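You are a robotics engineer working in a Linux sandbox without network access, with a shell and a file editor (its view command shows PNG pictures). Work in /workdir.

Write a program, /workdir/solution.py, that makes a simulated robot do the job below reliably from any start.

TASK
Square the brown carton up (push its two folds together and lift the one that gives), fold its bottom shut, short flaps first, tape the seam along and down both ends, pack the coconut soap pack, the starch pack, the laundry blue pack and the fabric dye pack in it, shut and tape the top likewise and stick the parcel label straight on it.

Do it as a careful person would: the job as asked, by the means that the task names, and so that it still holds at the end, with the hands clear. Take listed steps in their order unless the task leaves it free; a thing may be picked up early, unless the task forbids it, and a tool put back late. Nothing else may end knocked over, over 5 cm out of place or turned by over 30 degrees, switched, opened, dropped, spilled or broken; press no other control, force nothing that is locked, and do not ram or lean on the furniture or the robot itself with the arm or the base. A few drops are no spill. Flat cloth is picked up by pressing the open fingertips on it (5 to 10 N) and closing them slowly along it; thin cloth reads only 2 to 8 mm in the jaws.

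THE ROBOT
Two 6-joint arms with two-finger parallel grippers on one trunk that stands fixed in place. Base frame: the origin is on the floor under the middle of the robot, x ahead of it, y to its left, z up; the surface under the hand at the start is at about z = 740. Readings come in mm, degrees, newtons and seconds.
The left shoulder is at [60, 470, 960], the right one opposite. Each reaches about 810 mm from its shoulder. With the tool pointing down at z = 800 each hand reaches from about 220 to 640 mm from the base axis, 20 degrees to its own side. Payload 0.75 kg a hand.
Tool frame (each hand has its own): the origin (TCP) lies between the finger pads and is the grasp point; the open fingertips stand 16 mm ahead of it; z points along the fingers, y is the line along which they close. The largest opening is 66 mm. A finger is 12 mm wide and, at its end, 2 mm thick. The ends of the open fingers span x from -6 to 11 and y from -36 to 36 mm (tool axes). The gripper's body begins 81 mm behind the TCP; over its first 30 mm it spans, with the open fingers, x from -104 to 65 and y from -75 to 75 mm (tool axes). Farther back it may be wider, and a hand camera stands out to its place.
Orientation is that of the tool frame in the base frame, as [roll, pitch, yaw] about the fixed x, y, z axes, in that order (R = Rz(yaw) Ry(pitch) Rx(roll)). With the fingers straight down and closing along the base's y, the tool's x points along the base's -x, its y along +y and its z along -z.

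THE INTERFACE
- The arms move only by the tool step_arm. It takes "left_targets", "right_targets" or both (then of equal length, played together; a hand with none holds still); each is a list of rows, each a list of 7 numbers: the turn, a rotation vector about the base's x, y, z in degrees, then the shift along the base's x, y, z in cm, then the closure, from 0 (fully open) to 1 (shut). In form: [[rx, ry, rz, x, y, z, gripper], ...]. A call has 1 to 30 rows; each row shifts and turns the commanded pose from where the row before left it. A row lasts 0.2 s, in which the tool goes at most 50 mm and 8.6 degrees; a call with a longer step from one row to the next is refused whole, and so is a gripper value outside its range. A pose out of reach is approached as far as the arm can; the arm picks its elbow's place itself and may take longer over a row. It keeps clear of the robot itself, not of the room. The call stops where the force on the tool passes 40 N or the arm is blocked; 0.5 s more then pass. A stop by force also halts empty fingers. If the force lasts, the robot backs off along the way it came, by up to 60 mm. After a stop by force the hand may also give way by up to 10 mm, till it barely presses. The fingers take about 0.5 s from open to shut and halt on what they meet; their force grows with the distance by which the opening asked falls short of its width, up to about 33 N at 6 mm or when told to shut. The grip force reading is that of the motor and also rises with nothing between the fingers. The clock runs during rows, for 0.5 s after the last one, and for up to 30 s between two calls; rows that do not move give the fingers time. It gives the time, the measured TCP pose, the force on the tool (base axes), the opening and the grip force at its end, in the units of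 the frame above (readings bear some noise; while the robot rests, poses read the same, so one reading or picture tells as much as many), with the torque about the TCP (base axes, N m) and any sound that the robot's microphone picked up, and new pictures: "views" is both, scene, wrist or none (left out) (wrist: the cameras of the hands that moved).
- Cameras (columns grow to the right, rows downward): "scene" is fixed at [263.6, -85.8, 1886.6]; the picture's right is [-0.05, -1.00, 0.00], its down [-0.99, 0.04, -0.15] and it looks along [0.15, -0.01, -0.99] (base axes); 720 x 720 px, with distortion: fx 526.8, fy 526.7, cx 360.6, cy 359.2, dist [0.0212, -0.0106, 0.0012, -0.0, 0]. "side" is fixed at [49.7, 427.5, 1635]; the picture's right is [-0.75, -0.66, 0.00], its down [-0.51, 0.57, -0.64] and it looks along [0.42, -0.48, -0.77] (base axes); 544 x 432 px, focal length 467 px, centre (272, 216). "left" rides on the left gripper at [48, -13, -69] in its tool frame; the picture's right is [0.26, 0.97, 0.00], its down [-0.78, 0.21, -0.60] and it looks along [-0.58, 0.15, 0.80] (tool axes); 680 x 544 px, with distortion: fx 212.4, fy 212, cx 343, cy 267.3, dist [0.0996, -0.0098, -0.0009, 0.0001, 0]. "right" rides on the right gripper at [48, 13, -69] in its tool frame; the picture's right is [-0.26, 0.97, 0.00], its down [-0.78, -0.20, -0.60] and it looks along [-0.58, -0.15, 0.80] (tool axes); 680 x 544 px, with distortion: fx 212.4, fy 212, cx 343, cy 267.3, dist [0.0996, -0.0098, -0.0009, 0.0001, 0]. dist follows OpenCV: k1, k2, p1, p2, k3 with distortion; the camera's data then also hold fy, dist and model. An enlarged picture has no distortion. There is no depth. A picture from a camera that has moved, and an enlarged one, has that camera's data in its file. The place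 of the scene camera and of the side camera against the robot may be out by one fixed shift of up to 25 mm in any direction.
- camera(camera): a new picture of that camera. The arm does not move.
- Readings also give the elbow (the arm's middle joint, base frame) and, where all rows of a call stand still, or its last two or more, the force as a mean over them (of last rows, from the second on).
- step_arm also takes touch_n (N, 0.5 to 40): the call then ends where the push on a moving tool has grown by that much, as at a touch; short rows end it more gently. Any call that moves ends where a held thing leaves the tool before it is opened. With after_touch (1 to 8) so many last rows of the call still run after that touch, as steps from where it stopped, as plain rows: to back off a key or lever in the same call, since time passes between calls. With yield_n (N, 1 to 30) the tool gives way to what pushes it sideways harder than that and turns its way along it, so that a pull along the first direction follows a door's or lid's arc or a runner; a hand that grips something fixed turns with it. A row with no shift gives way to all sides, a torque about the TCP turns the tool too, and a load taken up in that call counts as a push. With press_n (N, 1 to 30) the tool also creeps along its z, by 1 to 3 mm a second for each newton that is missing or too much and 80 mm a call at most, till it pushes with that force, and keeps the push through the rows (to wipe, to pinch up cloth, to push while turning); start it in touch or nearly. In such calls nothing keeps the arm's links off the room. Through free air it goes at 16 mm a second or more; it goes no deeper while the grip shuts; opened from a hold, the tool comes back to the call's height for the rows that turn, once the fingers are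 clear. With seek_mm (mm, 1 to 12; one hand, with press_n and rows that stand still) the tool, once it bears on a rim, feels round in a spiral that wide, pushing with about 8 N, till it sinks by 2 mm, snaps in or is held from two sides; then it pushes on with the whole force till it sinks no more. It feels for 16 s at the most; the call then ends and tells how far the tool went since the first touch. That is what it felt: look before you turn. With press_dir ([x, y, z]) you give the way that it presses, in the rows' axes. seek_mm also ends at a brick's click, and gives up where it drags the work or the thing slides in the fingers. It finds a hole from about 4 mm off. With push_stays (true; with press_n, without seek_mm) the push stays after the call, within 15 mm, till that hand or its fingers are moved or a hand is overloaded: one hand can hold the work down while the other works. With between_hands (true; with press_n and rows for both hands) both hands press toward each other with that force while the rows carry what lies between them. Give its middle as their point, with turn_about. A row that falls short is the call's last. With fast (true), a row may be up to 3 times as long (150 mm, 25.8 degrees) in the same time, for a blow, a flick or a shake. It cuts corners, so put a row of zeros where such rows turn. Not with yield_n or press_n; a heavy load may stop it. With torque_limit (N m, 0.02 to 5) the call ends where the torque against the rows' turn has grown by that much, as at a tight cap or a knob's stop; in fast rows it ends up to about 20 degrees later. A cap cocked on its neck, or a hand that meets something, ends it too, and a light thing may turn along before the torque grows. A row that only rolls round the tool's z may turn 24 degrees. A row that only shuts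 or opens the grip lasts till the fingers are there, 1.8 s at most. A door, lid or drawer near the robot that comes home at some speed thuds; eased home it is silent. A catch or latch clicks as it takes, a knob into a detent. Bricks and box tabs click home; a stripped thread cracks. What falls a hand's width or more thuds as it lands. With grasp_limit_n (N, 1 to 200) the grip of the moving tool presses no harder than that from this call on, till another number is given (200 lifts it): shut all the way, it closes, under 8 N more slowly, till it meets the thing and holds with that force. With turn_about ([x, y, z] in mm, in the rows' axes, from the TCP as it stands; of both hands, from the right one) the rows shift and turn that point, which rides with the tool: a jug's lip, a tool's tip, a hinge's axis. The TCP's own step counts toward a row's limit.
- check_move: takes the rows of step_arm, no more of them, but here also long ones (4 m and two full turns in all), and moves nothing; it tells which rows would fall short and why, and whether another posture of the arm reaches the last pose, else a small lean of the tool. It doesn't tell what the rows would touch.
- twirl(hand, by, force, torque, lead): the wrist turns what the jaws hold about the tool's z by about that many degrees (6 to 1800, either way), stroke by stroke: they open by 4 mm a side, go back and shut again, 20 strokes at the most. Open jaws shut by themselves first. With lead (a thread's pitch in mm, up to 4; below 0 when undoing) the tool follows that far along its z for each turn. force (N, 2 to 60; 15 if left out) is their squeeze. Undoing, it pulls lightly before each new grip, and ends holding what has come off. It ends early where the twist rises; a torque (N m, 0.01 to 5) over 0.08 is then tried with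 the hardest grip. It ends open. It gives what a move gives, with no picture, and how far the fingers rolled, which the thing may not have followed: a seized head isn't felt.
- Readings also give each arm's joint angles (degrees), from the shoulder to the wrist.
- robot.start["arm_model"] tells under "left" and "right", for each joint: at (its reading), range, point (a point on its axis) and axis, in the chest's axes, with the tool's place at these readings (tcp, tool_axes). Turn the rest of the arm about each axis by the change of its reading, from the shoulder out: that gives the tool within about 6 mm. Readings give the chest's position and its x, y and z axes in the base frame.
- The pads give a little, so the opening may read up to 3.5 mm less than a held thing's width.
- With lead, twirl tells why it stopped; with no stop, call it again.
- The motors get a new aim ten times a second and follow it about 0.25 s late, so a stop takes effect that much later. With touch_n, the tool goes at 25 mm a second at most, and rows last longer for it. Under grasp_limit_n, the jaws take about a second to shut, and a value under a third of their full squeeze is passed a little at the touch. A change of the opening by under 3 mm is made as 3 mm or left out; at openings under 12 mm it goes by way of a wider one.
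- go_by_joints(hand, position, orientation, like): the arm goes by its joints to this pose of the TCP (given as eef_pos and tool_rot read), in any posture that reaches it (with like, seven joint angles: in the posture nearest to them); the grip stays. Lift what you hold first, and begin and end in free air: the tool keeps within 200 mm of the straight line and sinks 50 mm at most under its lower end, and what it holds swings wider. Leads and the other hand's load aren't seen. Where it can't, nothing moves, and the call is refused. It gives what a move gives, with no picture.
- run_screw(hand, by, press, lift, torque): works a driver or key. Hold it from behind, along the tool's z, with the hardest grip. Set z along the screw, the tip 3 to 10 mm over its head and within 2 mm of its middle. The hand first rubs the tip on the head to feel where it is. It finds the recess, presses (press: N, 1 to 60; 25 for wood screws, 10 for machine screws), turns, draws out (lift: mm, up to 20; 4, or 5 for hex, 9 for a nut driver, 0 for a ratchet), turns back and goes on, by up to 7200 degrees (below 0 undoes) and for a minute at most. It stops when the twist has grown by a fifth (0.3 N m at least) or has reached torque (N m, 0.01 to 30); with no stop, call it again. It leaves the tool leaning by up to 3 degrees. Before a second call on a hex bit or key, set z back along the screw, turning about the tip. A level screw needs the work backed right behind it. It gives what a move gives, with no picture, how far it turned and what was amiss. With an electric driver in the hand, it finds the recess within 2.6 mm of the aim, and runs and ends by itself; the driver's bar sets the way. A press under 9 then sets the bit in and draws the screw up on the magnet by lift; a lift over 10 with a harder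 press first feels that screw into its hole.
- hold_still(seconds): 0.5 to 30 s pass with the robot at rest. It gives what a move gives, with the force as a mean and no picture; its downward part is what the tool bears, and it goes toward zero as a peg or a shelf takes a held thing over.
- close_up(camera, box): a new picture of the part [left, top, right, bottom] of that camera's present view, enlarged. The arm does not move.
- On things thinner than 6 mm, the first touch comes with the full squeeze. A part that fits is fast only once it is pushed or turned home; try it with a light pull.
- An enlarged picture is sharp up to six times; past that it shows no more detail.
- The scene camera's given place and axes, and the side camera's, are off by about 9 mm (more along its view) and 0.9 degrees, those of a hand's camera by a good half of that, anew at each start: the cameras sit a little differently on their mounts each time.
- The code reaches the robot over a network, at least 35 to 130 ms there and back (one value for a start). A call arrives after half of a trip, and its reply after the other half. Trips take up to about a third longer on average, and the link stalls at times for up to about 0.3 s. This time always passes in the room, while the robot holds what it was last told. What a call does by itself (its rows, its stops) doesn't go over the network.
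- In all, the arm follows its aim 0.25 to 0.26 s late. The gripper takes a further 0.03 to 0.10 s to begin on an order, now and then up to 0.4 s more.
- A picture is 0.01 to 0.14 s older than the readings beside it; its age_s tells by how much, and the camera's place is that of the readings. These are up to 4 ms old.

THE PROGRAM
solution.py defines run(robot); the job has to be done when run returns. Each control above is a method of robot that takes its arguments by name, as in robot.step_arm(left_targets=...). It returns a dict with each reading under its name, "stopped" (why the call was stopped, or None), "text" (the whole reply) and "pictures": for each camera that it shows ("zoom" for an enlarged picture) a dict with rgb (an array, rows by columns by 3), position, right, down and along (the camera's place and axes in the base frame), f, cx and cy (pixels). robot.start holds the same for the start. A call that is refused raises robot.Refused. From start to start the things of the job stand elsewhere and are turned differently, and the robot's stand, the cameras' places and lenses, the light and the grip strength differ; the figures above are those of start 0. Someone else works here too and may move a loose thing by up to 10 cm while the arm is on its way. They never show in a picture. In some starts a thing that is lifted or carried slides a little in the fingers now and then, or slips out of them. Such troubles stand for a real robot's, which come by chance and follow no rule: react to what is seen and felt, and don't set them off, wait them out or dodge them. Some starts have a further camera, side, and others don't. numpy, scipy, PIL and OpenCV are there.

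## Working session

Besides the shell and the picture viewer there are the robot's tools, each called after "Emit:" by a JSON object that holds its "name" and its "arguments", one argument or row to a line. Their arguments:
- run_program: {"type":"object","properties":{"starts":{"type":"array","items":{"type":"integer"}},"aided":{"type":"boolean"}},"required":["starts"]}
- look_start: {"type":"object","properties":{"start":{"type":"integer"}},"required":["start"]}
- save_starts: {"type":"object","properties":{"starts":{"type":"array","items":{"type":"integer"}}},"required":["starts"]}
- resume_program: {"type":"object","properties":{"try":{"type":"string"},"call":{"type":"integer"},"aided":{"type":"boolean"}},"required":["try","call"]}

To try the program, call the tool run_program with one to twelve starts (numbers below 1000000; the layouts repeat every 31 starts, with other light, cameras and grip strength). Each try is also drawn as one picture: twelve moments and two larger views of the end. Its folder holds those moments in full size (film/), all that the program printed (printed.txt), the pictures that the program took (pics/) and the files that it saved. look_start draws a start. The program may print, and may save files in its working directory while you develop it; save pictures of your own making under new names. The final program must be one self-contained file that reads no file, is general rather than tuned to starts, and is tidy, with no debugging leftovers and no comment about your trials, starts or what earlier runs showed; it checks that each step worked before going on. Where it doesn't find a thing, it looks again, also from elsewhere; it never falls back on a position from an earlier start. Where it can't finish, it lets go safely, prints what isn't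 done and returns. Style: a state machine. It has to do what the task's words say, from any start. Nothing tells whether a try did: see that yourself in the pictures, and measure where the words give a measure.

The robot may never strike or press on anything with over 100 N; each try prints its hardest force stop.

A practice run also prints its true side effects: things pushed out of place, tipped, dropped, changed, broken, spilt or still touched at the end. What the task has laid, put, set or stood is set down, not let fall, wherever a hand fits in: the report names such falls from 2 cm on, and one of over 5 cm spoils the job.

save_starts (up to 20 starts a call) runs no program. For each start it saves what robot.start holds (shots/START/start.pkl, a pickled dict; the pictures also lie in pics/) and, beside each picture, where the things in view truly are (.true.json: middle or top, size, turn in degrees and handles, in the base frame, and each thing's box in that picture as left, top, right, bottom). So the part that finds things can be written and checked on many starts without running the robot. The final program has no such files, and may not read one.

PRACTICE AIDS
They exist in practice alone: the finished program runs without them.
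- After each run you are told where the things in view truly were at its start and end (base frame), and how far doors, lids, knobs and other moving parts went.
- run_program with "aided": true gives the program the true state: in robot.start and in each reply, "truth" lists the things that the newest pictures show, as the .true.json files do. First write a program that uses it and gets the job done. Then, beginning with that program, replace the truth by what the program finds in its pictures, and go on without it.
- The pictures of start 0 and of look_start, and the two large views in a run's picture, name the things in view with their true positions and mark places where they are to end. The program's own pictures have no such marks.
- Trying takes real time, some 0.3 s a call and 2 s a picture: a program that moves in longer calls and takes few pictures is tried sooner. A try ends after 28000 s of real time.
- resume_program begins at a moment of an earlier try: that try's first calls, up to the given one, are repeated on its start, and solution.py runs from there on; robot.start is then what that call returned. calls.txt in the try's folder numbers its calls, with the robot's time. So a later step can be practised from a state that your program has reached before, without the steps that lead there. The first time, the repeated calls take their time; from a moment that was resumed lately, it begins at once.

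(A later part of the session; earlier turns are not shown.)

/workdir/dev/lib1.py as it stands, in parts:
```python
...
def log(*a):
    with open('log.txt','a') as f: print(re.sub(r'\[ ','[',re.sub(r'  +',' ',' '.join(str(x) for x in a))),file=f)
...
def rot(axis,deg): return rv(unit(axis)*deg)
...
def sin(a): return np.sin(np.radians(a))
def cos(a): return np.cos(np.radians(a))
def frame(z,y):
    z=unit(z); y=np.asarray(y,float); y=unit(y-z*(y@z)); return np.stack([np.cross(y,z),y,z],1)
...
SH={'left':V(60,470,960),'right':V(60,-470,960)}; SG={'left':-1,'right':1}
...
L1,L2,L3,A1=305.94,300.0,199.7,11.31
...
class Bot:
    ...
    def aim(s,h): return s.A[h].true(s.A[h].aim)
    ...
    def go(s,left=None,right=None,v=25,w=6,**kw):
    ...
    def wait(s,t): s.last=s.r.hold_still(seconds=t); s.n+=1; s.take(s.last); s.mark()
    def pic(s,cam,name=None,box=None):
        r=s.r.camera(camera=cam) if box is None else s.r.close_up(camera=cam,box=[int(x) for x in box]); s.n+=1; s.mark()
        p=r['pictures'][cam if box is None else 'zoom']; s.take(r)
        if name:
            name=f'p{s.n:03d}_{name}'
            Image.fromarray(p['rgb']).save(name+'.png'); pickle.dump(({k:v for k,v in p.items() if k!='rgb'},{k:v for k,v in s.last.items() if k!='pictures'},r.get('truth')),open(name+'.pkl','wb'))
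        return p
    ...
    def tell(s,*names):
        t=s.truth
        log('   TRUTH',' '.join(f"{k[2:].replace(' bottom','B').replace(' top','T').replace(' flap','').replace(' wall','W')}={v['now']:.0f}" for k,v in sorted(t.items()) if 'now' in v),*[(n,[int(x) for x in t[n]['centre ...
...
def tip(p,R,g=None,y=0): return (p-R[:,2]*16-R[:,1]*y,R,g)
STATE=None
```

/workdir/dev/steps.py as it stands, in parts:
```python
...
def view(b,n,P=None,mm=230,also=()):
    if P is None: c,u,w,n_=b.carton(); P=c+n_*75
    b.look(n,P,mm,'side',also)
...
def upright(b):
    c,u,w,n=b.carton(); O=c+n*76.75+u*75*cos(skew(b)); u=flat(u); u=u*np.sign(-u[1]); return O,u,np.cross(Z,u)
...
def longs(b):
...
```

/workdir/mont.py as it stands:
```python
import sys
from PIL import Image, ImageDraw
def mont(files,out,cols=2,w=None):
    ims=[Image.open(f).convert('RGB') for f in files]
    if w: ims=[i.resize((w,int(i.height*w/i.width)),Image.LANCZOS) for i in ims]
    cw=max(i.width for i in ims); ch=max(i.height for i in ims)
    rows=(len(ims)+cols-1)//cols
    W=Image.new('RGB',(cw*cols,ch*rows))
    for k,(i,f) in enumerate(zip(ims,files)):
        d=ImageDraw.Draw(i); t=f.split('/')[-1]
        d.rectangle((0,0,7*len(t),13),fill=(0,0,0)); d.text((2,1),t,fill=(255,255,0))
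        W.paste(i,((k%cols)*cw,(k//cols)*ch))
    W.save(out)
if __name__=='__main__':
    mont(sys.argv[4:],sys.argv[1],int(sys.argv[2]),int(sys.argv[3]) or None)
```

```bash
cd /workdir; cat dev/steps.py; echo ------; cat dev/e9.py; echo -----; cat dev/e12.py; echo ----; cat mk.py show.sh
```

```text
def flat(v): v=np.array(v,float); v[2]=0; return unit(v)
def lean(h,p,t,y=None):
    d=flat(p-SH[h]); return frame(-Z*cos(t)+d*sin(t),np.cross(Z,d) if y is None else y)
def nearer(p): return min(SH,key=lambda h:np.linalg.norm((p-SH[h])[:2]))
def park(b,*hs): b.goj(**{h:(V(330,-380*SG[h],1050),DOWN) for h in hs})
def view(b,n,P=None,mm=230,also=()):
    if P is None: c,u,w,n_=b.carton(); P=c+n_*75
    b.look(n,P,mm,'side',also)
def skew(b):
    t=b.truth; return np.mean([t[k]['now'] if 'left' in k or 'right' in k else 180-t[k]['now'] for k in t if k.endswith(' wall')])
def end(b,h): p,R=b.pose(h); return p+R[:,2]*16
def square(b,s0=0,amax=100,skip=None):
    c=b.M['T0']['c']; C=V(*c['centre']); C[2]=740; u=Rz(c['yaw'])@X; w=np.cross(Z,u); C=C+w*s0
    P=lambda a,z: C+u*a+Z*z
    def L(a,z,t=29): R=frame(-Z*cos(t)+u*sin(t),-u); return tip(P(a,z),R,1.)
    def Rr(a,z,t=10): R=frame(-Z*cos(t)-u*sin(t),-w); return tip(P(a,z)+R[:,0]*6,R,.8)
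    arc=lambda a,d: Rr(110+(150-d)*cos(a),z0+3.5+(150-d)*sin(a),np.interp(a,[20,60],[10,20]))
    if skip: zl,z0=skip
    else:
        b.goj(left=L(-119,90),right=Rr(269,90),say=False)
        b.go(left=L(-119,8),right=Rr(269,9),v=12,say=False)
        b.go(left=L(-119,-4),right=Rr(269,-2),v=4,say=False)
        zl,z0=end(b,'left')[2]-740+.5,end(b,'right')[2]-740; zr=z0+7.5; log('table',V(zl,z0))
        for i in range(4):
            b.go(left=L(-116,zl),right=[Rr(268,zr+4),Rr(268,zr)],v=4,say=False); b.go(right=Rr(261,zr),v=3,say=False)
            e=end(b,'right')[2]-740+1-z0-8.3; log('height',round(e,1))
            if abs(e)<1.3: break
            zr-=e*.8; b.go(right=Rr(268,zr),say=False)
        b.go(left=[L(-113,zl),L(-103,zl)],right=[Rr(259,zr),Rr(234,zr)],v=4)
        b.go(right=Rr(229,zr+22),v=4,say=False); view(b,'pop')
        assert skew(b)>4,'no pop'
        b.go(left=[L(-104,zl),L(-106,zl),L(-108,zl)],right=[arc(18,24),arc(28,15),arc(38,9)],v=6); b.pic('right'); b.tell()
        b.go(left=L(-110,zl),right=[arc(a,5) for a in (48,58,68)],v=8); b.pic('right'); b.tell()
    def guard(a):
        h=np.interp(a,[68,78,88,100],[0,10,22,36]); return L(-114+h*cos(a)/sin(a),zl+h,np.interp(a,[68,78,88,100],[29,35,42,50]))
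    for A in ((73,78),(83,88),(94,amax)):
        b.go(left=[guard(a) for a in A],right=[arc(a,4) for a in A],v=6); view(b,'s%d'%A[1])
    b.go(right=[arc(a,2) for a in np.linspace(amax,amax-12,3)]+[Rr(125,175,20),Rr(140,230,20)],v=8,say=False); view(b,'rel')
    b.go(left=[L(-140,60,50),L(-170,150,40)],v=15,say=False); view(b,'free')
    assert skew(b)>70
def shear(b,amax):
    c,u,w,n=b.carton(); a0=skew(b); C=c-Z*1.75; h=nearer(C+u*75*cos(a0)); o=60*SG[h]; R=lean(h,C,30)
    top=lambda a,d: tip(C+u*(o+150*cos(a))+Z*(150*sin(a)+7+d),R,1.)
    b.goj(**{h:top(a0,40)}); b.go(**{h:top(a0,-3)},v=8)
    b.go(**{h:[top(a,-3) for a in np.linspace(a0,amax,8)]},v=8); view(b,'o%d'%amax)
    b.go(**{h:[top(a,-3) for a in np.linspace(amax,90,8)]+[top(85,60)]},v=8); b.wait(1); view(b,'r%d'%amax)
def claw(h,O,F,e,beta,gap,at=(0,0)):
    u=F[:,0]*SG[h]; e=F@e; R=frame(-u*cos(beta)-e*sin(beta),np.cross(u,e))
    k=R[:,0]@-u; p=O+F@V(0,*at)+u*(113.5+gap+8.5*abs(k))-R[:,0]*2.5
    return tip(p,R,0.)
def carry(b,poses,**kw):
    b.go(**{h:[claw(h,*p) for p in poses] for h in SH},**kw)
def stand(b,goal,yaw):
    c,u,w,n=b.carton(); O=c+n*76.75+u*75*cos(skew(b)); F=np.stack([u,w,n],1); e=V(0,-sin(30),cos(30))
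    b.goj(**{h:claw(h,O+Z*120,F,e,35,25) for h in SH})
    carry(b,[(O,F,e,35,25)],v=15); carry(b,[(O,F,e,35,-5)],v=5); view(b,'sq')
    F1=Rz(yaw)@np.stack([X,-Z,Y],1); r=Rot.from_matrix(F1@F.T).as_rotvec(degrees=True); O1=V(*goal,740+127.5)
    carry(b,[(O+Z*90,F,e,35,-5)],v=10); view(b,'up')
    carry(b,[(O+Z*90+(O1+Z*40-O-Z*90)*k,rv(r*k)@F,e,35,-5) for k in np.linspace(0,1,19)[1:]],v=15); view(b,'turned')
    carry(b,[(O1-Z*2,F1,e,35,-5)],v=6); carry(b,[(O1,F1,e,35,25)],v=6); view(b,'stood')
    carry(b,[(O1+Z*120,F1,e,35,40)])
def upright(b):
    c,u,w,n=b.carton(); O=c+n*76.75+u*75*cos(skew(b)); u=flat(u); u=u*np.sign(-u[1]); return O,u,np.cross(Z,u)
def shorts(b,amax=128):
    O,u,n=upright(b)
    def at(h,a,r,off=0,t=20):
        s=u*SG[h]; R=frame(-Z*cos(t)-s*sin(t),-u*SG[h]); d=Z*cos(a)-s*sin(a); m=s*cos(a)+Z*sin(a)
        return tip(O+Z*46.5+s*110+d*r+m*(3.5+off)+R[:,1]*20,R,.4)
    rr=lambda a: np.interp(a,[0,90,135],[62,58,45])
    if not STATE or b.n<60:
        b.goj(**{h:at(h,0,110,25) for h in SH},say=False); b.go(**{h:at(h,0,62,12) for h in SH},v=15,say=False)
        b.go(**{h:[at(h,a,rr(a)) for a in (0,10,25,45)] for h in SH},v=5,say=False)
    b.go(**{h:[at(h,a,rr(a)) for a in (45,70,90,110,amax)] for h in SH},v=8); view(b,'f130')
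    b.go(**{h:[at(h,a,50) for a in (90,60)]+[at(h,15,110)] for h in SH},v=12,say=False)
def longs(b):
    O,u,n=upright(b); T=O+Z*50.5
    R={h:frame(-Z*cos(36)-u*SG[h]*sin(36),n*SG[h]) for h in SH}
    def at(h,a,r,off=0):
        s=n*SG[h]; d=Z*cos(a)-s*sin(a); m=s*cos(a)+Z*sin(a)
        return tip(T+s*77+d*r+m*(3.5+off)+Z*3.5*a/90,R[h],1.)
    b.goj(**{h:at(h,0,125,25) for h in SH},say=False); b.go(**{h:at(h,0,58,22) for h in SH},v=15,say=False)
    for A,o in (((0,10),6),((20,30),1),((45,60),0),((75,90),-3)):
        r=b.go(**{h:[at(h,a,56,o) for a in A] for h in SH},v=5); view(b,'l%d'%A[1],T)
        assert not r['stopped']
def stand(b,goal,yaw,h='right'):
    c,u,w,n=b.carton(); a=skew(b); B=c+n*(3.5+150*sin(a))+u*150*cos(a); F=np.stack([u,w,n],1)
    G=frame(Y,Z*-SG[h]*FLIP); g=lambda B,F,d,k=None: tip(B+F[:,1]*d,F@G,k)
    b.goj(**{h:g(B+Z*60,F,-165,.3)}); b.go(**{h:[g(B,F,-150),g(B,F,-33)]},v=15); b.settle(h); b.go(**{h:g(B,F,-33,1.)}); view(b,'pinch')
    F1=Rz(yaw)@np.stack([X,-Z,Y],1); r=Rot.from_matrix(F1@F.T).as_rotvec(degrees=True); B1=V(*goal,740+127.5)+F1[:,2]*76.75
    def at(k):
        t=90*k; p=B+(B1-B)*k; p[2]=740+127.5*sin(t)+155*cos(t)+25; return g(p,rv(r*k)@F,-33)
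    b.go(**{h:[at(k) for k in np.linspace(0,1,13)]},v=18,w=5); view(b,'turned')
    b.go(**{h:g(B1,F1,-33)},v=6); b.go(**{h:g(B1,F1,-33,.5)}); b.go(**{h:g(B1,F1,-170)}); view(b,'stood')
FLIP=1
------
def run(robot):
    b=Bot(robot,STATE); b.pic('scene')
    try:
        shorts(b); b.pic('scene'); b.tell(); longs(b)
    except AssertionError as e: log('ERR',e)
-----
def run(robot):
    b=Bot(robot,STATE); u=-Y
    mv=lambda h,d: (b.aim(h)[0]+d,b.aim(h)[1])
    b.go(left=mv('left',u*110),right=mv('right',u*110),v=8); b.pic('right'); b.tell()
    p,R=b.aim('right'); a0=skew(b); arc=lambda a: (p+u*148*(cos(a)-cos(a0))+Z*148*(sin(a)-sin(a0)),R)
    b.go(left=[mv('left',-u*30+Z*10),mv('left',-u*120+Z*130)],right=[arc(a0+6),arc(a0+12)],v=12); b.pic('right'); b.tell()
    b.go(left=mv('left',-u*100+Z*100),say=False)
    b.go(right=[arc(a) for a in np.linspace(a0+12,140,5)],v=8); view(b,'o140')
    b.go(right=[arc(a) for a in np.linspace(140,85,8)],v=8); b.pic('right'); b.tell()
    b.go(right=[(arc(60)[0]+Z*15,R),(arc(40)[0]+Z*120,R)],v=8); view(b,'f140'); b.wait(15); b.pic('scene'); b.tell()
    try:
        for am in (150,165):
            assert skew(b)>72
            shear(b,am)
    except AssertionError as e: log('ERR',e)
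----
"""mk.py exp.py [run call]: builds solution.py from lib + experiment (+ saved arm state for a resume)"""
import sys,pickle,base64,glob
src=open('dev/lib1.py').read()+open('dev/steps.py').read()
if len(sys.argv)>2:
    st=pickle.load(open(glob.glob(f'runs/{sys.argv[2]}*/states.pkl')[0],'rb'))[int(sys.argv[3])]
    src+=f"import base64\nSTATE=pickle.loads(base64.b64decode({base64.b64encode(pickle.dumps(st))!r}))\n"
open('solution.py','w').write(src+open(sys.argv[1]).read())
# show.sh start [cols] [width] : log and montage of the latest run of that start
R=$(ls -d /workdir/runs/*_start$1 | sort | tail -1); date +%T; echo $R; cat $R/log.txt; tail -3 $R/printed.txt | cut -c1-300; python3 /workdir/mont.py /workdir/v/s$1.png ${2:-4} ${3:-400} $R/p[0-9]*.png
```

View /workdir/start0/pics/000_scene.png

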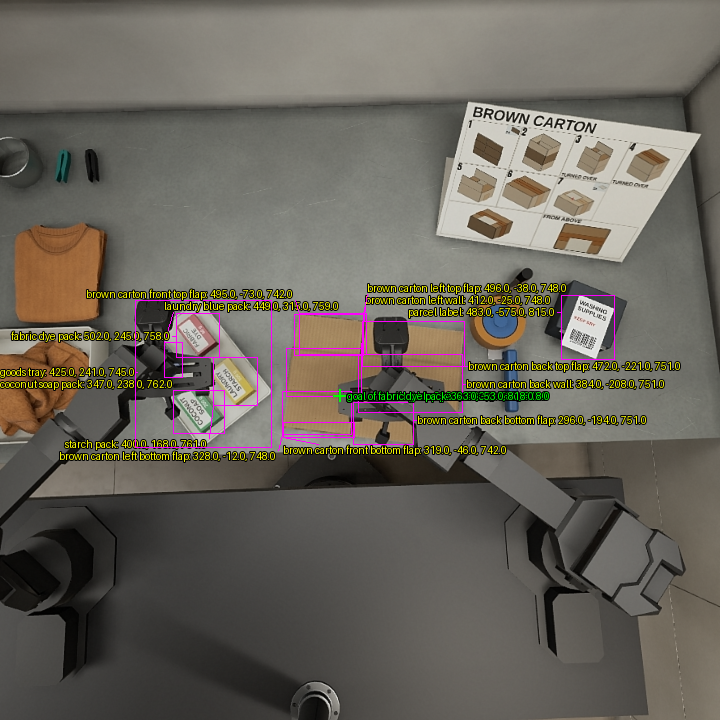

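```bash
cd /workdir; sh show.sh 15 2 500; ls runs/025_start15 runs/025_start15/film; cat dev/e8.py
```

```text
17:57:49
/workdir/runs/025_start15
#80 t131 l p[388 -54 912] e[0 -4 4] er1.0 F[13 -21 3] g39.4
#80 t131 r p[382 -161 910] e[-2 4 1] er0.6 F[10 10 1] g39.1
 TRUTH backB=-2 backW=93 frontB=-1 leftB=122 leftT=0 leftW=87 rightB=123 rightT=-0 rightW=87 ('c', [306, -101, 866], -92.0, 90)
ERR ('path', 'left', array([388.4, -35.9, 1041.5]), None)
runs/025_start15:
calls.txt
film
film.png
log.txt
p081_f130.pkl
p081_f130.png
pics
printed.txt
solution.py
states.pkl

runs/025_start15/film:
00_89s.png
01_95s.png
02_95s.png
03_101s.png
04_110s.png
05_110s.png
06_116s.png
07_116s.png
08_124s.png
09_127s.png
10_127s.png
11_131s.png
def square(b):
    c=b.M['T0']['c']; C=V(*c['centre']); C[2]=740; u=Rz(c['yaw'])@X; w=np.cross(Z,u)
    P=lambda a,z,s=0: C+u*a+Z*z+w*s
    look=lambda n: b.look(n,P(30,60),cam='side')
    RL=frame(-Z*cos(24)+u*sin(24),-u); rr=lambda t: frame(-Z*cos(t)-u*sin(t),-w); RR=rr(10)
    b.goj(left=tip(P(-118,100),RL,1.0),right=tip(P(276,100),RR,0.))
    b.go(left=tip(P(-118,15),RL),right=tip(P(276,15),RR),v=15)
    b.go(left=tip(P(-118,-1),RL),right=tip(P(276,3),RR),v=5)
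    b.go(right=tip(P(246,3),RR),v=5); look('b')
    arc=lambda a: tip(P(118+150*cos(a)-np.interp(a,[0,20,45,70],[24,24,12,8]),max(3,150*sin(a)-10)),rr(np.interp(a,[20,60],[10,25])))
    b.go(right=[arc(a) for a in (10,20,30)],v=8); look('s30')
    b.go(right=[arc(a) for a in (40,50,60,70)],v=10); look('s70')
    b.go(right=tip(P(230,150),rr(25)),v=10); look('t0')
    b.go(left=tip(P(-160,100),RL),right=tip(P(230,220),rr(25)),v=15); look('t1')
    b.go(left=tip(P(-160,230),RL))
    RD=frame(-Z*cos(30)+u*sin(30),w)
    for amax in (95,110):
        a0=b.truth['c left wall']['now']; C=V(*b.truth['c']['centre']); C[2]=740
        top=lambda a,d: tip(P(-50+150*cos(a),150*sin(a)+4+d),RD,0.)
        b.goj(left=top(a0,40)); b.go(left=top(a0,-3),v=8)
        b.go(left=[top(a,-3) for a in np.linspace(a0,amax,8)],v=8); look('o%d'%amax)
        b.go(left=[top(a,-3) for a in np.linspace(amax,amax-8,3)]+[top(amax-8,50)],v=8); b.wait(1); look('r%d'%amax)
    b.wait(10); look('r')
def gun(b):
    H,yaw=GUN[b.M['start']]
    for i,(t,d,dz) in enumerate(((0,10,-8),(25,14,-4),(25,10,-9))):
        gx=Rz(yaw)@X; gy=np.cross(Z,gx); R=frame(-Z*cos(t)+gx*sin(t),gy); G=V(*H)+gx*(65.5-d)+Z*dz
        b.goj(right=(G+Z*70,R,0.)); b.go(right=(G,R),v=15)
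        b.go(right=[(None,None,1.)]*4); log('grip',t,d,dz,b.last['right_gripper_force'])
        b.go(right=(G+Z*120,R),v=10); b.wait(2); b.look('g%d'%i,G+gx*50+Z*100,200,also=['gun'])
        if i==2: break
        b.go(right=(G+Z*2,R),v=10); b.go(right=[(None,None,0.)]*3+[(G+Z*70,R)]); b.look('r%d'%i,G+gx*50,200,also=['gun'])
        H,yaw=b.truth['gun']['handles'][0],b.truth['gun']['yaw']
    dr=b.truth['gun']['tilt']; gxx=gx*cos(dr)-Z*sin(dr); Gm=np.stack([gxx,gy,np.cross(gxx,gy)],1); Rin=R.T@Gm
    ro=Rin@V(163+d,-38,-dz)
    a=unit([1,1,0]); s=np.cross(Z,a); G0=np.stack([-Z,-s,-a],1)
    def at(p,t): R=rot(np.cross(Z,s),t)@G0@Rin.T; return (p-R@ro,R)
    S=V(450,-280,740+12.5+12); RL=frame(-Z*cos(25)-Y*sin(25),Y)
    b.goj(right=at(S+Z*120,0),left=tip(V(420,20,850),RL,1.)); b.go(left=tip(V(420,20,742),RL),v=10)
    b.go(right=at(S+Z*15,0),v=15); b.go(right=at(S-Z*2,0),v=4); b.look('g4',S+Z*50,150,also=['gun'])
    for d in (30,60,110): b.go(right=at(S-Z*2+s*d,0),v=8); b.look('h%03d'%d,S+s*70+Z*30,150,also=['gun'])
    b.go(right=at(S+Z*30+s*130,0),v=8); b.look('up',S+s*70+Z*50,150,also=['gun'])
    for t in (-20,-40,-55): b.go(right=at(S+Z*30+s*130,t),v=8); b.look('cut',S+s*70+Z*50,150,also=['gun'])
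    b.go(right=at(S+Z*90+s*150,-20),v=8); b.look('off',S+s*70+Z*50,150,also=['gun'])
def run(robot):
    b=Bot(robot,STATE)
    try: {0:gun,4:square,15:square}[b.M['start']](b)
    except AssertionError as e: log('ERR',e)
```

View /workdir/v/s15.png

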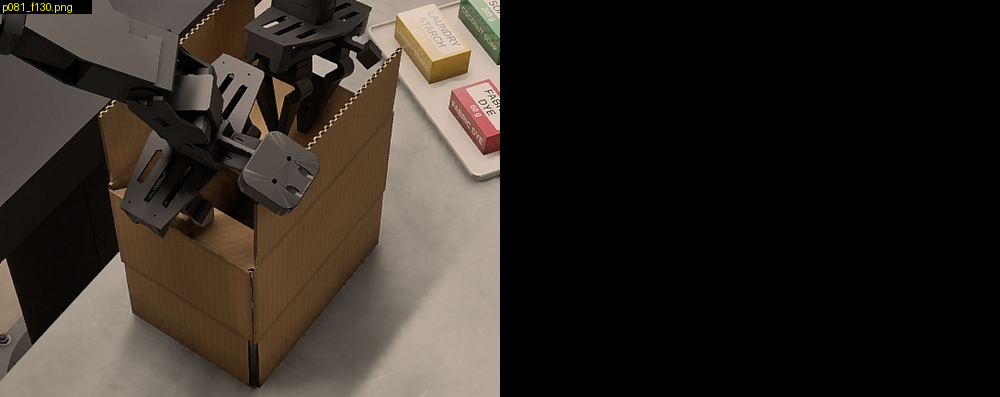

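```bash
cd /workdir; cat >> dev/steps.py <<'EOF'
def reach(h,pose,lim=592):
    p,R,g=pose; t=p+R[:,2]*16; ax=np.cross(R[:,2],t-SH[h])
    for a in range(0,60):
        R2=rot(ax,a)@R
        if np.linalg.norm(t-R2[:,2]*(L3+16)-SH[h])<lim: break
    return tip(t,R2,g)
EOF
cat > dev/e9.py <<'EOF'
def run(robot):
    b=Bot(robot,STATE); b.pic('scene')
    try:
        O,u,n=upright(b)
        def at(h,a,r,off=0,t=20):
            s=u*SG[h]; R=frame(-Z*cos(t)-s*sin(t),-u*SG[h]); d=Z*cos(a)-s*sin(a); m=s*cos(a)+Z*sin(a)
            return reach(h,tip(O+Z*46.5+s*110+d*r+m*(3.5+off)+R[:,1]*20,R,.4))
        b.go(**{h:[at(h,a,50) for a in (90,60)]+[at(h,35,100,10,30)] for h in SH},v=12,say=False)
        b.pic('scene'); b.tell(); longs(b)
    except AssertionError as e: log('ERR',e)
EOF
python3 mk.py dev/e9.py 025_start15 81
```

```text
(no output)
```

Emit:
{"name": "resume_program", "arguments": {
  "try": "025_start15",
  "call": 81,
  "aided": true
}}

```text
start 15: the program ran to its end; ended at 149 s after 12 calls; force stops 1, the hardest at 40 N; side effects: carton back bottom is still touched; carton front bottom is still touched; picture: runs/026_start15/film.png
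truly, at the start (base frame, mm): brown carton middle [446.0, -10.0, 742.0], turned -90.0 degrees; coconut soap pack middle [427.0, 347.0, 762.0], turned -34.0 degrees; brown carton inside top [401.0, -10.0, 818.0], turned -90.0 degrees; starch pack middle [377.0, 274.0, 761.0], turned -34.0 degrees; laundry blue pack middle [533.0, 274.0, 759.0], turned -34.0 degrees; fabric dye pack middle [483.0, 202.0, 758.0], turned -34.0 degrees; parcel label middle [420.0, -522.0, 815.0], turned -90.0 degrees; brown carton back bottom flap middle [357.0, -160.0, 751.0], turned to 0.0 degrees (shut 90.0, open 0.0); brown carton back wall middle [446.0, -160.0, 751.0], turned to 178.0 degrees (shut 90.0, open 0.0); brown carton front bottom flap middle [357.0, -10.0, 742.0], turned to 0.0 degrees (shut 90.0, open 0.0); brown carton left bottom flap middle [361.0, 25.0, 748.0], turned to 0.0 degrees (shut 90.0, open 0.0); goods tray middle [455.0, 274.0, 745.0], turned -124.0 degrees; brown carton left wall middle [446.0, 25.0, 748.0], turned to 2.0 degrees (shut 90.0, open 0.0); brown carton back top flap middle [535.0, -160.0, 751.0], turned to 0.0 degrees (shut 90.0, open 0.0); brown carton front top flap middle [535.0, -10.0, 742.0], turned to 0.0 degrees (shut 90.0, open 0.0); brown carton left top flap middle [531.0, 25.0, 748.0], turned to 0.0 degrees (shut 90.0, open 0.0)
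truly, at the end (base frame, mm): brown carton middle [301.0, -116.0, 866.0], turned -99.0 degrees; coconut soap pack middle [427.0, 347.0, 762.0], turned -34.0 degrees; brown carton inside top [377.0, -128.0, 911.0], turned -99.0 degrees; starch pack middle [377.0, 274.0, 761.0], turned -34.0 degrees; laundry blue pack middle [533.0, 274.0, 759.0], turned -34.0 degrees; fabric dye pack middle [483.0, 202.0, 758.0], turned -34.0 degrees; parcel label middle [420.0, -522.0, 815.0], turned -90.0 degrees; brown carton front bottom flap middle [304.0, -117.0, 955.0], turned to 4.2 degrees (shut 90.0, open 0.0); brown carton back bottom flap middle [450.0, -138.0, 955.0], turned to 5.7 degrees (shut 90.0, open 0.0); brown carton back wall middle [453.0, -139.0, 866.0], turned to 90.1 degrees (shut 90.0, open 0.0); brown carton right bottom flap middle [366.0, -205.0, 931.0], turned to 62.7 degrees (shut 90.0, open 0.0); brown carton left bottom flap middle [389.0, -51.0, 930.0], turned to 63.1 degrees (shut 90.0, open 0.0); brown carton right wall middle [361.0, -238.0, 866.0], turned to 89.9 degrees (shut 90.0, open 0.0); brown carton left wall middle [394.0, -17.0, 866.0], turned to 89.9 degrees (shut 90.0, open 0.0); brown carton front top flap middle [302.0, -116.0, 778.0], turned to 0.3 degrees (shut 90.0, open 0.0); brown carton back top flap middle [453.0, -139.0, 778.0], turned to 0.3 degrees (shut 90.0, open 0.0)
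truly, parts that move: brown carton back bottom flap turns from 90 (shut) to 0 (open) degrees: 0 at the start, -1.5 to 5.9 on the way, 5.7 at the end; brown carton back wall turns from 90 (shut) to 0 (open) degrees: 178 at the start, 90.1 to 178 on the way, 90.1 at the end; brown carton front bottom flap turns from 90 (shut) to 0 (open) degrees: 0 at the start, -1.5 to 5.9 on the way, 4.2 at the end; brown carton left bottom flap turns from 90 (shut) to 0 (open) degrees: 0 at the start, 0 to 121.5 on the way, 63.1 at the end; brown carton left wall turns from 90 (shut) to 0 (open) degrees: 2 at the start, 2 to 89.9 on the way, 89.9 at the end; brown carton back top flap turns from 90 (shut) to 0 (open) degrees: 0 at the start, -0.3 to 0.3 on the way, 0.3 at the end; brown carton front top flap turns from 90 (shut) to 0 (open) degrees: 0 at the start, 0 to 1.9 on the way, 0.3 at the end; brown carton left top flap turns from 90 (shut) to 0 (open) degrees: 0 at the start, 0 to 0 on the way, -0 at the end
```

```bash
cd /workdir; sh show.sh 15 3 450
```

```text
18:00:02
/workdir/runs/026_start15
 TRUTH backB=-1 backW=93 frontB=-1 leftB=63 leftT=-0 leftW=87 rightB=63 rightT=-0 rightW=87 ('c', [305, -101, 866], -92.0, 90)
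#88 t146 l p[297 -100 989] e[-9 -4 2] er1.0 F[-14 17 -2] g0.0
#88 t146 r p[463 -123 988] e[5 -5 1] er0.9 F[20 6 1] g0.0
 TRUTH backB=6 backT=-0 backW=90 frontB=6 frontT=1 leftB=63 leftW=90 rightB=63 rightW=90 ('c', [305, -102, 866], -96.0, 90)
#90 t148 l p[293 -109 990] e[-36 -13 8] er3.4 F[-27 25 2] g0.0
#90 t148 r p[457 -136 990] e[23 -18 8] er3.9 F[33 0 6] g0.0
 TRUTH backB=6 backT=-0 backW=90 frontB=6 frontT=1 leftB=63 leftW=90 rightB=63 rightW=90 ('c', [301, -111, 866], -98.0, 90)
 STOP stopped in row 4 (left hand): the force on the tool passed its limit at 40 N (the readings are from after the stop); the commanded pose is now the measured one
#92 t149 l p[289 -114 989] e[0 0 0] er0.0 F[6 -16 6] g0.0
#92 t149 r p[458 -142 991] e[0 0 0] er0.0 F[-8 -6 -3] g0.0
 TRUTH backB=6 backT=0 backW=90 frontB=4 frontT=0 leftB=63 leftW=90 rightB=63 rightW=90 ('c', [301, -116, 866], -99.0, 90)
ERR 
```

View /workdir/v/s15.png

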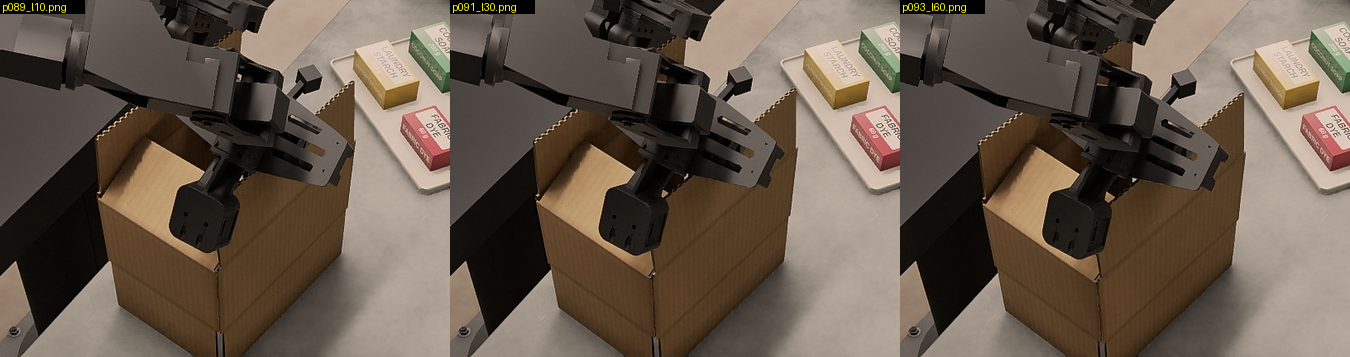

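```bash
cd /workdir
cat > dev/e9.py <<'EOF'
def run(robot):
    b=Bot(robot,STATE); b.pic('scene')
    try:
        O,u,n=upright(b)
        def at(h,a,r,off=0,t=20,g=.4):
            s=u*SG[h]; R=frame(-Z*cos(t)-s*sin(t),-u*SG[h]); d=Z*cos(a)-s*sin(a); m=s*cos(a)+Z*sin(a)
            return tip(O+Z*46.5+s*110+d*r+m*(3.5+off)+R[:,1]*33*(1-g),R,g)
        def rel():
            b.go(**{h:[at(h,a,55,0,20,1.) for a in (90,70)]+[at(h,45,60,10,25,1.)] for h in SH},v=12,say=False); b.pic('scene'); b.tell()
        b.wait(20); rel()
        for am in (125,145,170):
            b.go(**{h:[at(h,a,55,0,np.interp(a,[90,150],[20,6]),1.) for a in np.linspace(65,am,6)] for h in SH},v=8); view(b,'f%d'%am)
            b.go(**{h:[at(h,a,55,0,np.interp(a,[90,150],[20,6]),1.) for a in np.linspace(am,100,4)] for h in SH},v=12,say=False)
            rel()
    except AssertionError as e: log('ERR',e)
EOF
python3 mk.py dev/e9.py 025_start15 81
```

```text
(no output)
```

Emit:
{"name": "resume_program", "arguments": {
  "try": "025_start15",
  "call": 81,
  "aided": true
}}

```text
start 15: the program ran to its end; ended at 176 s after 19 calls; force stops 0; side effects: none; picture: runs/027_start15/film.png
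truly, at the start (base frame, mm): brown carton middle [446.0, -10.0, 742.0], turned -90.0 degrees; coconut soap pack middle [427.0, 347.0, 762.0], turned -34.0 degrees; brown carton inside top [401.0, -10.0, 818.0], turned -90.0 degrees; starch pack middle [377.0, 274.0, 761.0], turned -34.0 degrees; laundry blue pack middle [533.0, 274.0, 759.0], turned -34.0 degrees; fabric dye pack middle [483.0, 202.0, 758.0], turned -34.0 degrees; parcel label middle [420.0, -522.0, 815.0], turned -90.0 degrees; brown carton back bottom flap middle [357.0, -160.0, 751.0], turned to 0.0 degrees (shut 90.0, open 0.0); brown carton back wall middle [446.0, -160.0, 751.0], turned to 178.0 degrees (shut 90.0, open 0.0); brown carton front bottom flap middle [357.0, -10.0, 742.0], turned to 0.0 degrees (shut 90.0, open 0.0); brown carton left bottom flap middle [361.0, 25.0, 748.0], turned to 0.0 degrees (shut 90.0, open 0.0); goods tray middle [455.0, 274.0, 745.0], turned -124.0 degrees; brown carton left wall middle [446.0, 25.0, 748.0], turned to 2.0 degrees (shut 90.0, open 0.0); brown carton back top flap middle [535.0, -160.0, 751.0], turned to 0.0 degrees (shut 90.0, open 0.0); brown carton front top flap middle [535.0, -10.0, 742.0], turned to 0.0 degrees (shut 90.0, open 0.0); brown carton left top flap middle [531.0, 25.0, 748.0], turned to 0.0 degrees (shut 90.0, open 0.0)
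truly, at the end (base frame, mm): brown carton middle [306.0, -103.0, 866.0], turned -93.0 degrees; coconut soap pack middle [427.0, 347.0, 762.0], turned -34.0 degrees; brown carton inside top [383.0, -106.0, 911.0], turned -93.0 degrees; starch pack middle [377.0, 274.0, 761.0], turned -34.0 degrees; laundry blue pack middle [533.0, 274.0, 759.0], turned -34.0 degrees; fabric dye pack middle [483.0, 202.0, 758.0], turned -34.0 degrees; parcel label middle [420.0, -522.0, 815.0], turned -90.0 degrees; brown carton left bottom flap middle [384.0, -36.0, 915.0], turned to 87.0 degrees (shut 90.0, open 0.0); brown carton right bottom flap middle [381.0, -183.0, 917.0], turned to 83.9 degrees (shut 90.0, open 0.0); brown carton left wall middle [387.0, 2.0, 866.0], turned to 87.4 degrees (shut 90.0, open 0.0); brown carton back bottom flap middle [459.0, -116.0, 955.0], turned to 0.1 degrees (shut 90.0, open 0.0); brown carton front bottom flap middle [307.0, -103.0, 955.0], turned to 1.4 degrees (shut 90.0, open 0.0); brown carton right wall middle [378.0, -221.0, 866.0], turned to 87.4 degrees (shut 90.0, open 0.0); brown carton back wall middle [459.0, -116.0, 866.0], turned to 92.6 degrees (shut 90.0, open 0.0); brown carton left top flap middle [388.0, 2.0, 782.0], turned to -0.0 degrees (shut 90.0, open 0.0); brown carton right top flap middle [377.0, -221.0, 782.0], turned to -0.0 degrees (shut 90.0, open 0.0)
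truly, parts that move: brown carton back bottom flap turns from 90 (shut) to 0 (open) degrees: 0 at the start, -1.5 to 0.1 on the way, 0.1 at the end; brown carton back wall turns from 90 (shut) to 0 (open) degrees: 178 at the start, 92.6 to 178 on the way, 92.6 at the end; brown carton front bottom flap turns from 90 (shut) to 0 (open) degrees: 0 at the start, -1.5 to 1.5 on the way, 1.4 at the end; brown carton left bottom flap turns from 90 (shut) to 0 (open) degrees: 0 at the start, 0 to 148.3 on the way, 87 at the end; brown carton left wall turns from 90 (shut) to 0 (open) degrees: 2 at the start, 2 to 87.4 on the way, 87.4 at the end; brown carton back top flap turns from 90 (shut) to 0 (open) degrees: 0 at the start, 0 to 0 on the way, 0 at the end; brown carton front top flap turns from 90 (shut) to 0 (open) degrees: 0 at the start, 0 to 0 on the way, 0 at the end; brown carton left top flap turns from 90 (shut) to 0 (open) degrees: 0 at the start, 0 to 0 on the way, -0 at the end
```

```bash
cd /workdir; sh show.sh 15 3 450
```

```text
18:04:06
/workdir/runs/027_start15
 TRUTH backB=-1 backW=93 frontB=-1 leftB=72 leftT=-0 leftW=87 rightB=74 rightT=-0 rightW=87 ('c', [306, -100, 866], -92.0, 90)
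#86 t157 l p[385 -44 906] e[1 -3 6] er1.0 F[-3 5 3] g0.0
#86 t157 r p[380 -170 903] e[0 3 4] er0.8 F[-9 -6 2] g0.0
 TRUTH backB=-1 backW=93 frontB=-1 leftB=117 leftT=-0 leftW=87 rightB=120 rightT=-0 rightW=87 ('c', [306, -100, 866], -92.0, 90)
 TRUTH backB=-1 backW=93 frontB=-1 leftB=72 leftT=-0 leftW=87 rightB=74 rightT=-0 rightW=87 ('c', [307, -100, 866], -92.0, 90)
#91 t163 l p[383 -34 893] e[-2 -4 7] er0.9 F[-11 17 0] g0.0
#91 t163 r p[381 -181 890] e[1 4 5] er0.8 F[-1 1 5] g0.0
 TRUTH backB=-1 backW=93 frontB=-1 leftB=134 leftT=-0 leftW=87 rightB=138 rightT=-0 rightW=87 ('c', [306, -100, 866], -92.0, 90)
 TRUTH backB=-1 backW=93 frontB=-1 leftB=76 leftT=-0 leftW=87 rightB=78 rightT=-0 rightW=87 ('c', [306, -100, 866], -92.0, 90)
#96 t172 l p[378 -21 890] e[-7 -13 15] er2.3 F[9 -26 7] g0.0
#96 t172 r p[378 -193 888] e[-1 13 13] er2.2 F[13 21 4] g0.0
 TRUTH backB=-0 backW=95 frontB=1 leftB=148 leftT=-0 leftW=85 rightB=148 rightT=-0 rightW=85 ('c', [304, -100, 866], -92.0, 90)
 TRUTH backB=0 backW=93 frontB=1 leftB=87 leftT=-0 leftW=87 rightB=84 rightT=-0 rightW=87 ('c', [306, -103, 866], -93.0, 90)
```

```bash
cd /workdir; tail -2 runs/027_start15/calls.txt | cut -c1-200
cat > dev/e9.py <<'EOF'
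def run(robot):
    b=Bot(robot,STATE); b.pic('scene')
    try:
        O,u,n=upright(b)
        b.go(**{h:reach(h,(b.aim(h)[0]+Z*60+u*SG[h]*30,b.aim(h)[1],1.)) for h in SH},say=False)
        longs(b)
    except AssertionError as e: log('ERR',e)
EOF
python3 mk.py dev/e9.py 027_start15 100
```

```text
99 176.0 s step_arm
100 176.1 s camera
```

Emit:
{"name": "resume_program", "arguments": {
  "try": "027_start15",
  "call": 100,
  "aided": true
}}

```text
start 15: the program ran to its end; ended at 196 s after 13 calls; force stops 0; side effects: carton back bottom is still touched; carton front bottom is still touched; picture: runs/028_start15/film.png
truly, at the start (base frame, mm): brown carton middle [446.0, -10.0, 742.0], turned -90.0 degrees; coconut soap pack middle [427.0, 347.0, 762.0], turned -34.0 degrees; brown carton inside top [401.0, -10.0, 818.0], turned -90.0 degrees; starch pack middle [377.0, 274.0, 761.0], turned -34.0 degrees; laundry blue pack middle [533.0, 274.0, 759.0], turned -34.0 degrees; fabric dye pack middle [483.0, 202.0, 758.0], turned -34.0 degrees; parcel label middle [420.0, -522.0, 815.0], turned -90.0 degrees; brown carton back bottom flap middle [357.0, -160.0, 751.0], turned to 0.0 degrees (shut 90.0, open 0.0); brown carton back wall middle [446.0, -160.0, 751.0], turned to 178.0 degrees (shut 90.0, open 0.0); brown carton front bottom flap middle [357.0, -10.0, 742.0], turned to 0.0 degrees (shut 90.0, open 0.0); brown carton left bottom flap middle [361.0, 25.0, 748.0], turned to 0.0 degrees (shut 90.0, open 0.0); goods tray middle [455.0, 274.0, 745.0], turned -124.0 degrees; brown carton left wall middle [446.0, 25.0, 748.0], turned to 2.0 degrees (shut 90.0, open 0.0); brown carton back top flap middle [535.0,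 -160.0, 751.0], turned to 0.0 degrees (shut 90.0, open 0.0); brown carton front top flap middle [535.0, -10.0, 742.0], turned to 0.0 degrees (shut 90.0, open 0.0); brown carton left top flap middle [531.0, 25.0, 748.0], turned to 0.0 degrees (shut 90.0, open 0.0)
truly, at the end (base frame, mm): brown carton middle [308.0, -99.0, 866.0], turned -100.0 degrees; coconut soap pack middle [427.0, 347.0, 762.0], turned -34.0 degrees; brown carton inside top [384.0, -113.0, 911.0], turned -100.0 degrees; starch pack middle [377.0, 274.0, 761.0], turned -34.0 degrees; laundry blue pack middle [533.0, 274.0, 759.0], turned -34.0 degrees; fabric dye pack middle [483.0, 202.0, 758.0], turned -34.0 degrees; parcel label middle [420.0, -522.0, 815.0], turned -90.0 degrees; brown carton front bottom flap middle [346.0, -106.0, 923.0], turned to 80.8 degrees (shut 90.0, open 0.0); brown carton back bottom flap middle [422.0, -123.0, 923.0], turned to 81.7 degrees (shut 90.0, open 0.0); brown carton right bottom flap middle [371.0, -187.0, 914.0], turned to 89.3 degrees (shut 90.0, open 0.0); brown carton left bottom flap middle [397.0, -42.0, 914.0], turned to 89.3 degrees (shut 90.0, open 0.0); brown carton back wall middle [459.0, -129.0, 866.0], turned to 91.0 degrees (shut 90.0, open 0.0); brown carton right wall middle [364.0, -224.0, 866.0], turned to 89.0 degrees (shut 90.0, open 0.0); brown carton left wall middle [404.0, -4.0, 866.0], turned to 89.0 degrees (shut 90.0, open 0.0); brown carton front top flap middle [308.0, -99.0, 778.0], turned to -0.1 degrees (shut 90.0, open 0.0); brown carton back top flap middle [458.0, -129.0, 778.0], turned to 1.7 degrees (shut 90.0, open 0.0)
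truly, parts that move: brown carton back bottom flap turns from 90 (shut) to 0 (open) degrees: 0 at the start, -1.5 to 81.7 on the way, 81.7 at the end; brown carton back wall turns from 90 (shut) to 0 (open) degrees: 178 at the start, 88.3 to 178 on the way, 91 at the end; brown carton front bottom flap turns from 90 (shut) to 0 (open) degrees: 0 at the start, -1.5 to 80.8 on the way, 80.8 at the end; brown carton left bottom flap turns from 90 (shut) to 0 (open) degrees: 0 at the start, 0 to 148.3 on the way, 89.3 at the end; brown carton left wall turns from 90 (shut) to 0 (open) degrees: 2 at the start, 2 to 91.7 on the way, 89 at the end; brown carton back top flap turns from 90 (shut) to 0 (open) degrees: 0 at the start, 0 to 1.7 on the way, 1.7 at the end; brown carton front top flap turns from 90 (shut) to 0 (open) degrees: 0 at the start, -0.1 to 0.8 on the way, -0.1 at the end; brown carton left top flap turns from 90 (shut) to 0 (open) degrees: 0 at the start, 0 to 0 on the way, -0 at the end
```

```bash
cd /workdir; sh show.sh 15 4 400
```

```text
18:08:10
/workdir/runs/028_start15
#106 t190 l p[301 -99 987] e[-5 -2 0] er0.7 F[-12 15 -2] g0.0
#106 t190 r p[463 -125 986] e[4 -3 0] er0.6 F[18 7 1] g0.0
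 TRUTH backB=7 backT=1 backW=88 frontB=7 frontT=1 leftB=83 leftW=92 rightB=84 rightW=92 ('c', [307, -102, 866], -99.0, 90)
#108 t191 l p[321 -102 983] e[-9 -4 2] er1.1 F[-14 19 -2] g0.0
#108 t191 r p[442 -127 983] e[7 -6 2] er1.2 F[19 4 2] g0.0
 TRUTH backB=21 backT=1 backW=90 frontB=24 frontT=1 leftB=83 leftW=90 rightB=84 rightW=90 ('c', [306, -101, 866], -100.0, 90)
#110 t194 l p[338 -106 972] e[-14 -8 9] er2.0 F[-15 15 2] g0.0
#110 t194 r p[421 -125 971] e[9 -5 8] er1.7 F[17 3 4] g0.0
 TRUTH backB=45 backT=1 backW=90 frontB=44 frontT=1 leftB=86 leftW=90 rightB=86 rightW=90 ('c', [307, -103, 866], -100.0, 90)
#112 t196 l p[356 -105 944] e[-6 -6 11] er1.4 F[-1 -4 10] g0.0
#112 t196 r p[406 -120 940] e[3 0 7] er0.8 F[3 -1 9] g0.0
 TRUTH backB=82 backT=2 backW=91 frontB=81 frontT=-0 leftB=89 leftW=89 rightB=89 rightW=89 ('c', [308, -99, 866], -100.0, 90)
```

View /workdir/v/s15.png

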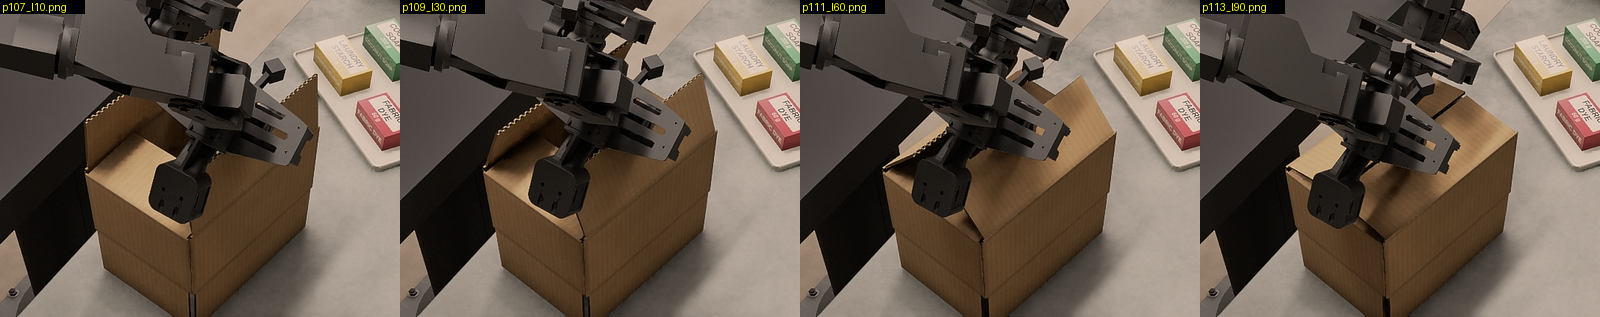

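```bash
cd /workdir
cat > dev/e9.py <<'EOF'
def run(robot):
    b=Bot(robot,STATE); b.pic('scene')
    try:
        O,u,n=upright(b); T=O+Z*50.5
        R={h:frame(-Z*cos(36)-u*SG[h]*sin(36),n*SG[h]) for h in SH}
        def at(h,a,r,off=0):
            s=n*SG[h]; d=Z*cos(a)-s*sin(a); m=s*cos(a)+Z*sin(a)
            return tip(T+s*77+d*r+m*(3.5+off)+Z*3.5*a/90,R[h],1.)
        for t in (5,30,60,120):
            b.go(**{h:[at(h,a,54,-o) for a,o in ((75,5),(90,15))] for h in SH},v=8); b.pic('scene'); b.tell()
            for i in range(0,t,30): b.wait(min(30,t))
            b.go(**{h:[at(h,a,54,0) for a in (80,60,35)] for h in SH},v=12,say=False); b.pic('scene'); log('after',t); b.tell()
        b.wait(30); b.pic('scene'); b.tell()
    except AssertionError as e: log('ERR',e)
EOF
python3 mk.py dev/e9.py 028_start15 113
```

```text
(no output)
```

Emit:
{"name": "resume_program", "arguments": {
  "try": "028_start15",
  "call": 113,
  "aided": true
}}

```text
start 15: the program ran to its end; ended at 462 s after 27 calls; force stops 0; side effects: none; picture: runs/029_start15/film.png
truly, at the start (base frame, mm): brown carton middle [446.0, -10.0, 742.0], turned -90.0 degrees; coconut soap pack middle [427.0, 347.0, 762.0], turned -34.0 degrees; brown carton inside top [401.0, -10.0, 818.0], turned -90.0 degrees; starch pack middle [377.0, 274.0, 761.0], turned -34.0 degrees; laundry blue pack middle [533.0, 274.0, 759.0], turned -34.0 degrees; fabric dye pack middle [483.0, 202.0, 758.0], turned -34.0 degrees; parcel label middle [420.0, -522.0, 815.0], turned -90.0 degrees; brown carton back bottom flap middle [357.0, -160.0, 751.0], turned to 0.0 degrees (shut 90.0, open 0.0); brown carton back wall middle [446.0, -160.0, 751.0], turned to 178.0 degrees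 (shut 90.0, open 0.0); brown carton front bottom flap middle [357.0, -10.0, 742.0], turned to 0.0 degrees (shut 90.0, open 0.0); brown carton left bottom flap middle [361.0, 25.0, 748.0], turned to 0.0 degrees (shut 90.0, open 0.0); goods tray middle [455.0, 274.0, 745.0], turned -124.0 degrees; brown carton left wall middle [446.0, 25.0, 748.0], turned to 2.0 degrees (shut 90.0, open 0.0); brown carton back top flap middle [535.0, -160.0, 751.0], turned to 0.0 degrees (shut 90.0, open 0.0); brown carton front top flap middle [535.0, -10.0, 742.0], turned to 0.0 degrees (shut 90.0, open 0.0); brown carton left top flap middle [531.0, 25.0, 748.0], turned to 0.0 degrees (shut 90.0, open 0.0)
truly, at the end (base frame, mm): brown carton middle [310.0, -97.0, 866.0], turned -100.0 degrees; coconut soap pack middle [427.0, 347.0, 762.0], turned -34.0 degrees; brown carton inside top [385.0, -110.0, 911.0], turned -100.0 degrees; starch pack middle [377.0, 274.0, 761.0], turned -34.0 degrees; laundry blue pack middle [533.0, 274.0, 759.0], turned -34.0 degrees; fabric dye pack middle [483.0, 202.0, 758.0], turned -34.0 degrees; parcel label middle [420.0, -522.0, 815.0], turned -90.0 degrees; brown carton front bottom flap middle [340.0, -102.0, 940.0], turned to 53.3 degrees (shut 90.0, open 0.0); brown carton back bottom flap middle [430.0, -125.0, 940.0], turned to 53.3 degrees (shut 90.0, open 0.0); brown carton right bottom flap middle [374.0, -186.0, 914.0], turned to 89.5 degrees (shut 90.0, open 0.0); brown carton left bottom flap middle [396.0, -41.0, 913.0], turned to 89.6 degrees (shut 90.0, open 0.0); brown carton back wall middle [460.0, -130.0, 866.0], turned to 92.6 degrees (shut 90.0, open 0.0); brown carton right wall middle [365.0, -224.0, 866.0], turned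 to 87.4 degrees (shut 90.0, open 0.0); brown carton left wall middle [405.0, -4.0, 866.0], turned to 87.4 degrees (shut 90.0, open 0.0); brown carton front top flap middle [310.0, -97.0, 778.0], turned to 0.4 degrees (shut 90.0, open 0.0); brown carton back top flap middle [460.0, -130.0, 778.0], turned to 0.6 degrees (shut 90.0, open 0.0)
truly, parts that move: brown carton back bottom flap turns from 90 (shut) to 0 (open) degrees: 0 at the start, 0 to 90.3 on the way, 53.3 at the end; brown carton back wall turns from 90 (shut) to 0 (open) degrees: 178 at the start, 88.3 to 178 on the way, 92.6 at the end; brown carton front bottom flap turns from 90 (shut) to 0 (open) degrees: 0 at the start, 0 to 90.3 on the way, 53.3 at the end; brown carton left bottom flap turns from 90 (shut) to 0 (open) degrees: 0 at the start, 0 to 90.1 on the way, 89.6 at the end; brown carton left wall turns from 90 (shut) to 0 (open) degrees: 2 at the start, 2 to 91.7 on the way, 87.4 at the end; brown carton back top flap turns from 90 (shut) to 0 (open) degrees: 0 at the start, 0 to 3.4 on the way, 0.6 at the end; brown carton front top flap turns from 90 (shut) to 0 (open) degrees: 0 at the start, -1.9 to 0.8 on the way, 0.4 at the end; brown carton left top flap turns from 90 (shut) to 0 (open) degrees: 0 at the start, 0 to 0 on the way, -0 at the end
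```

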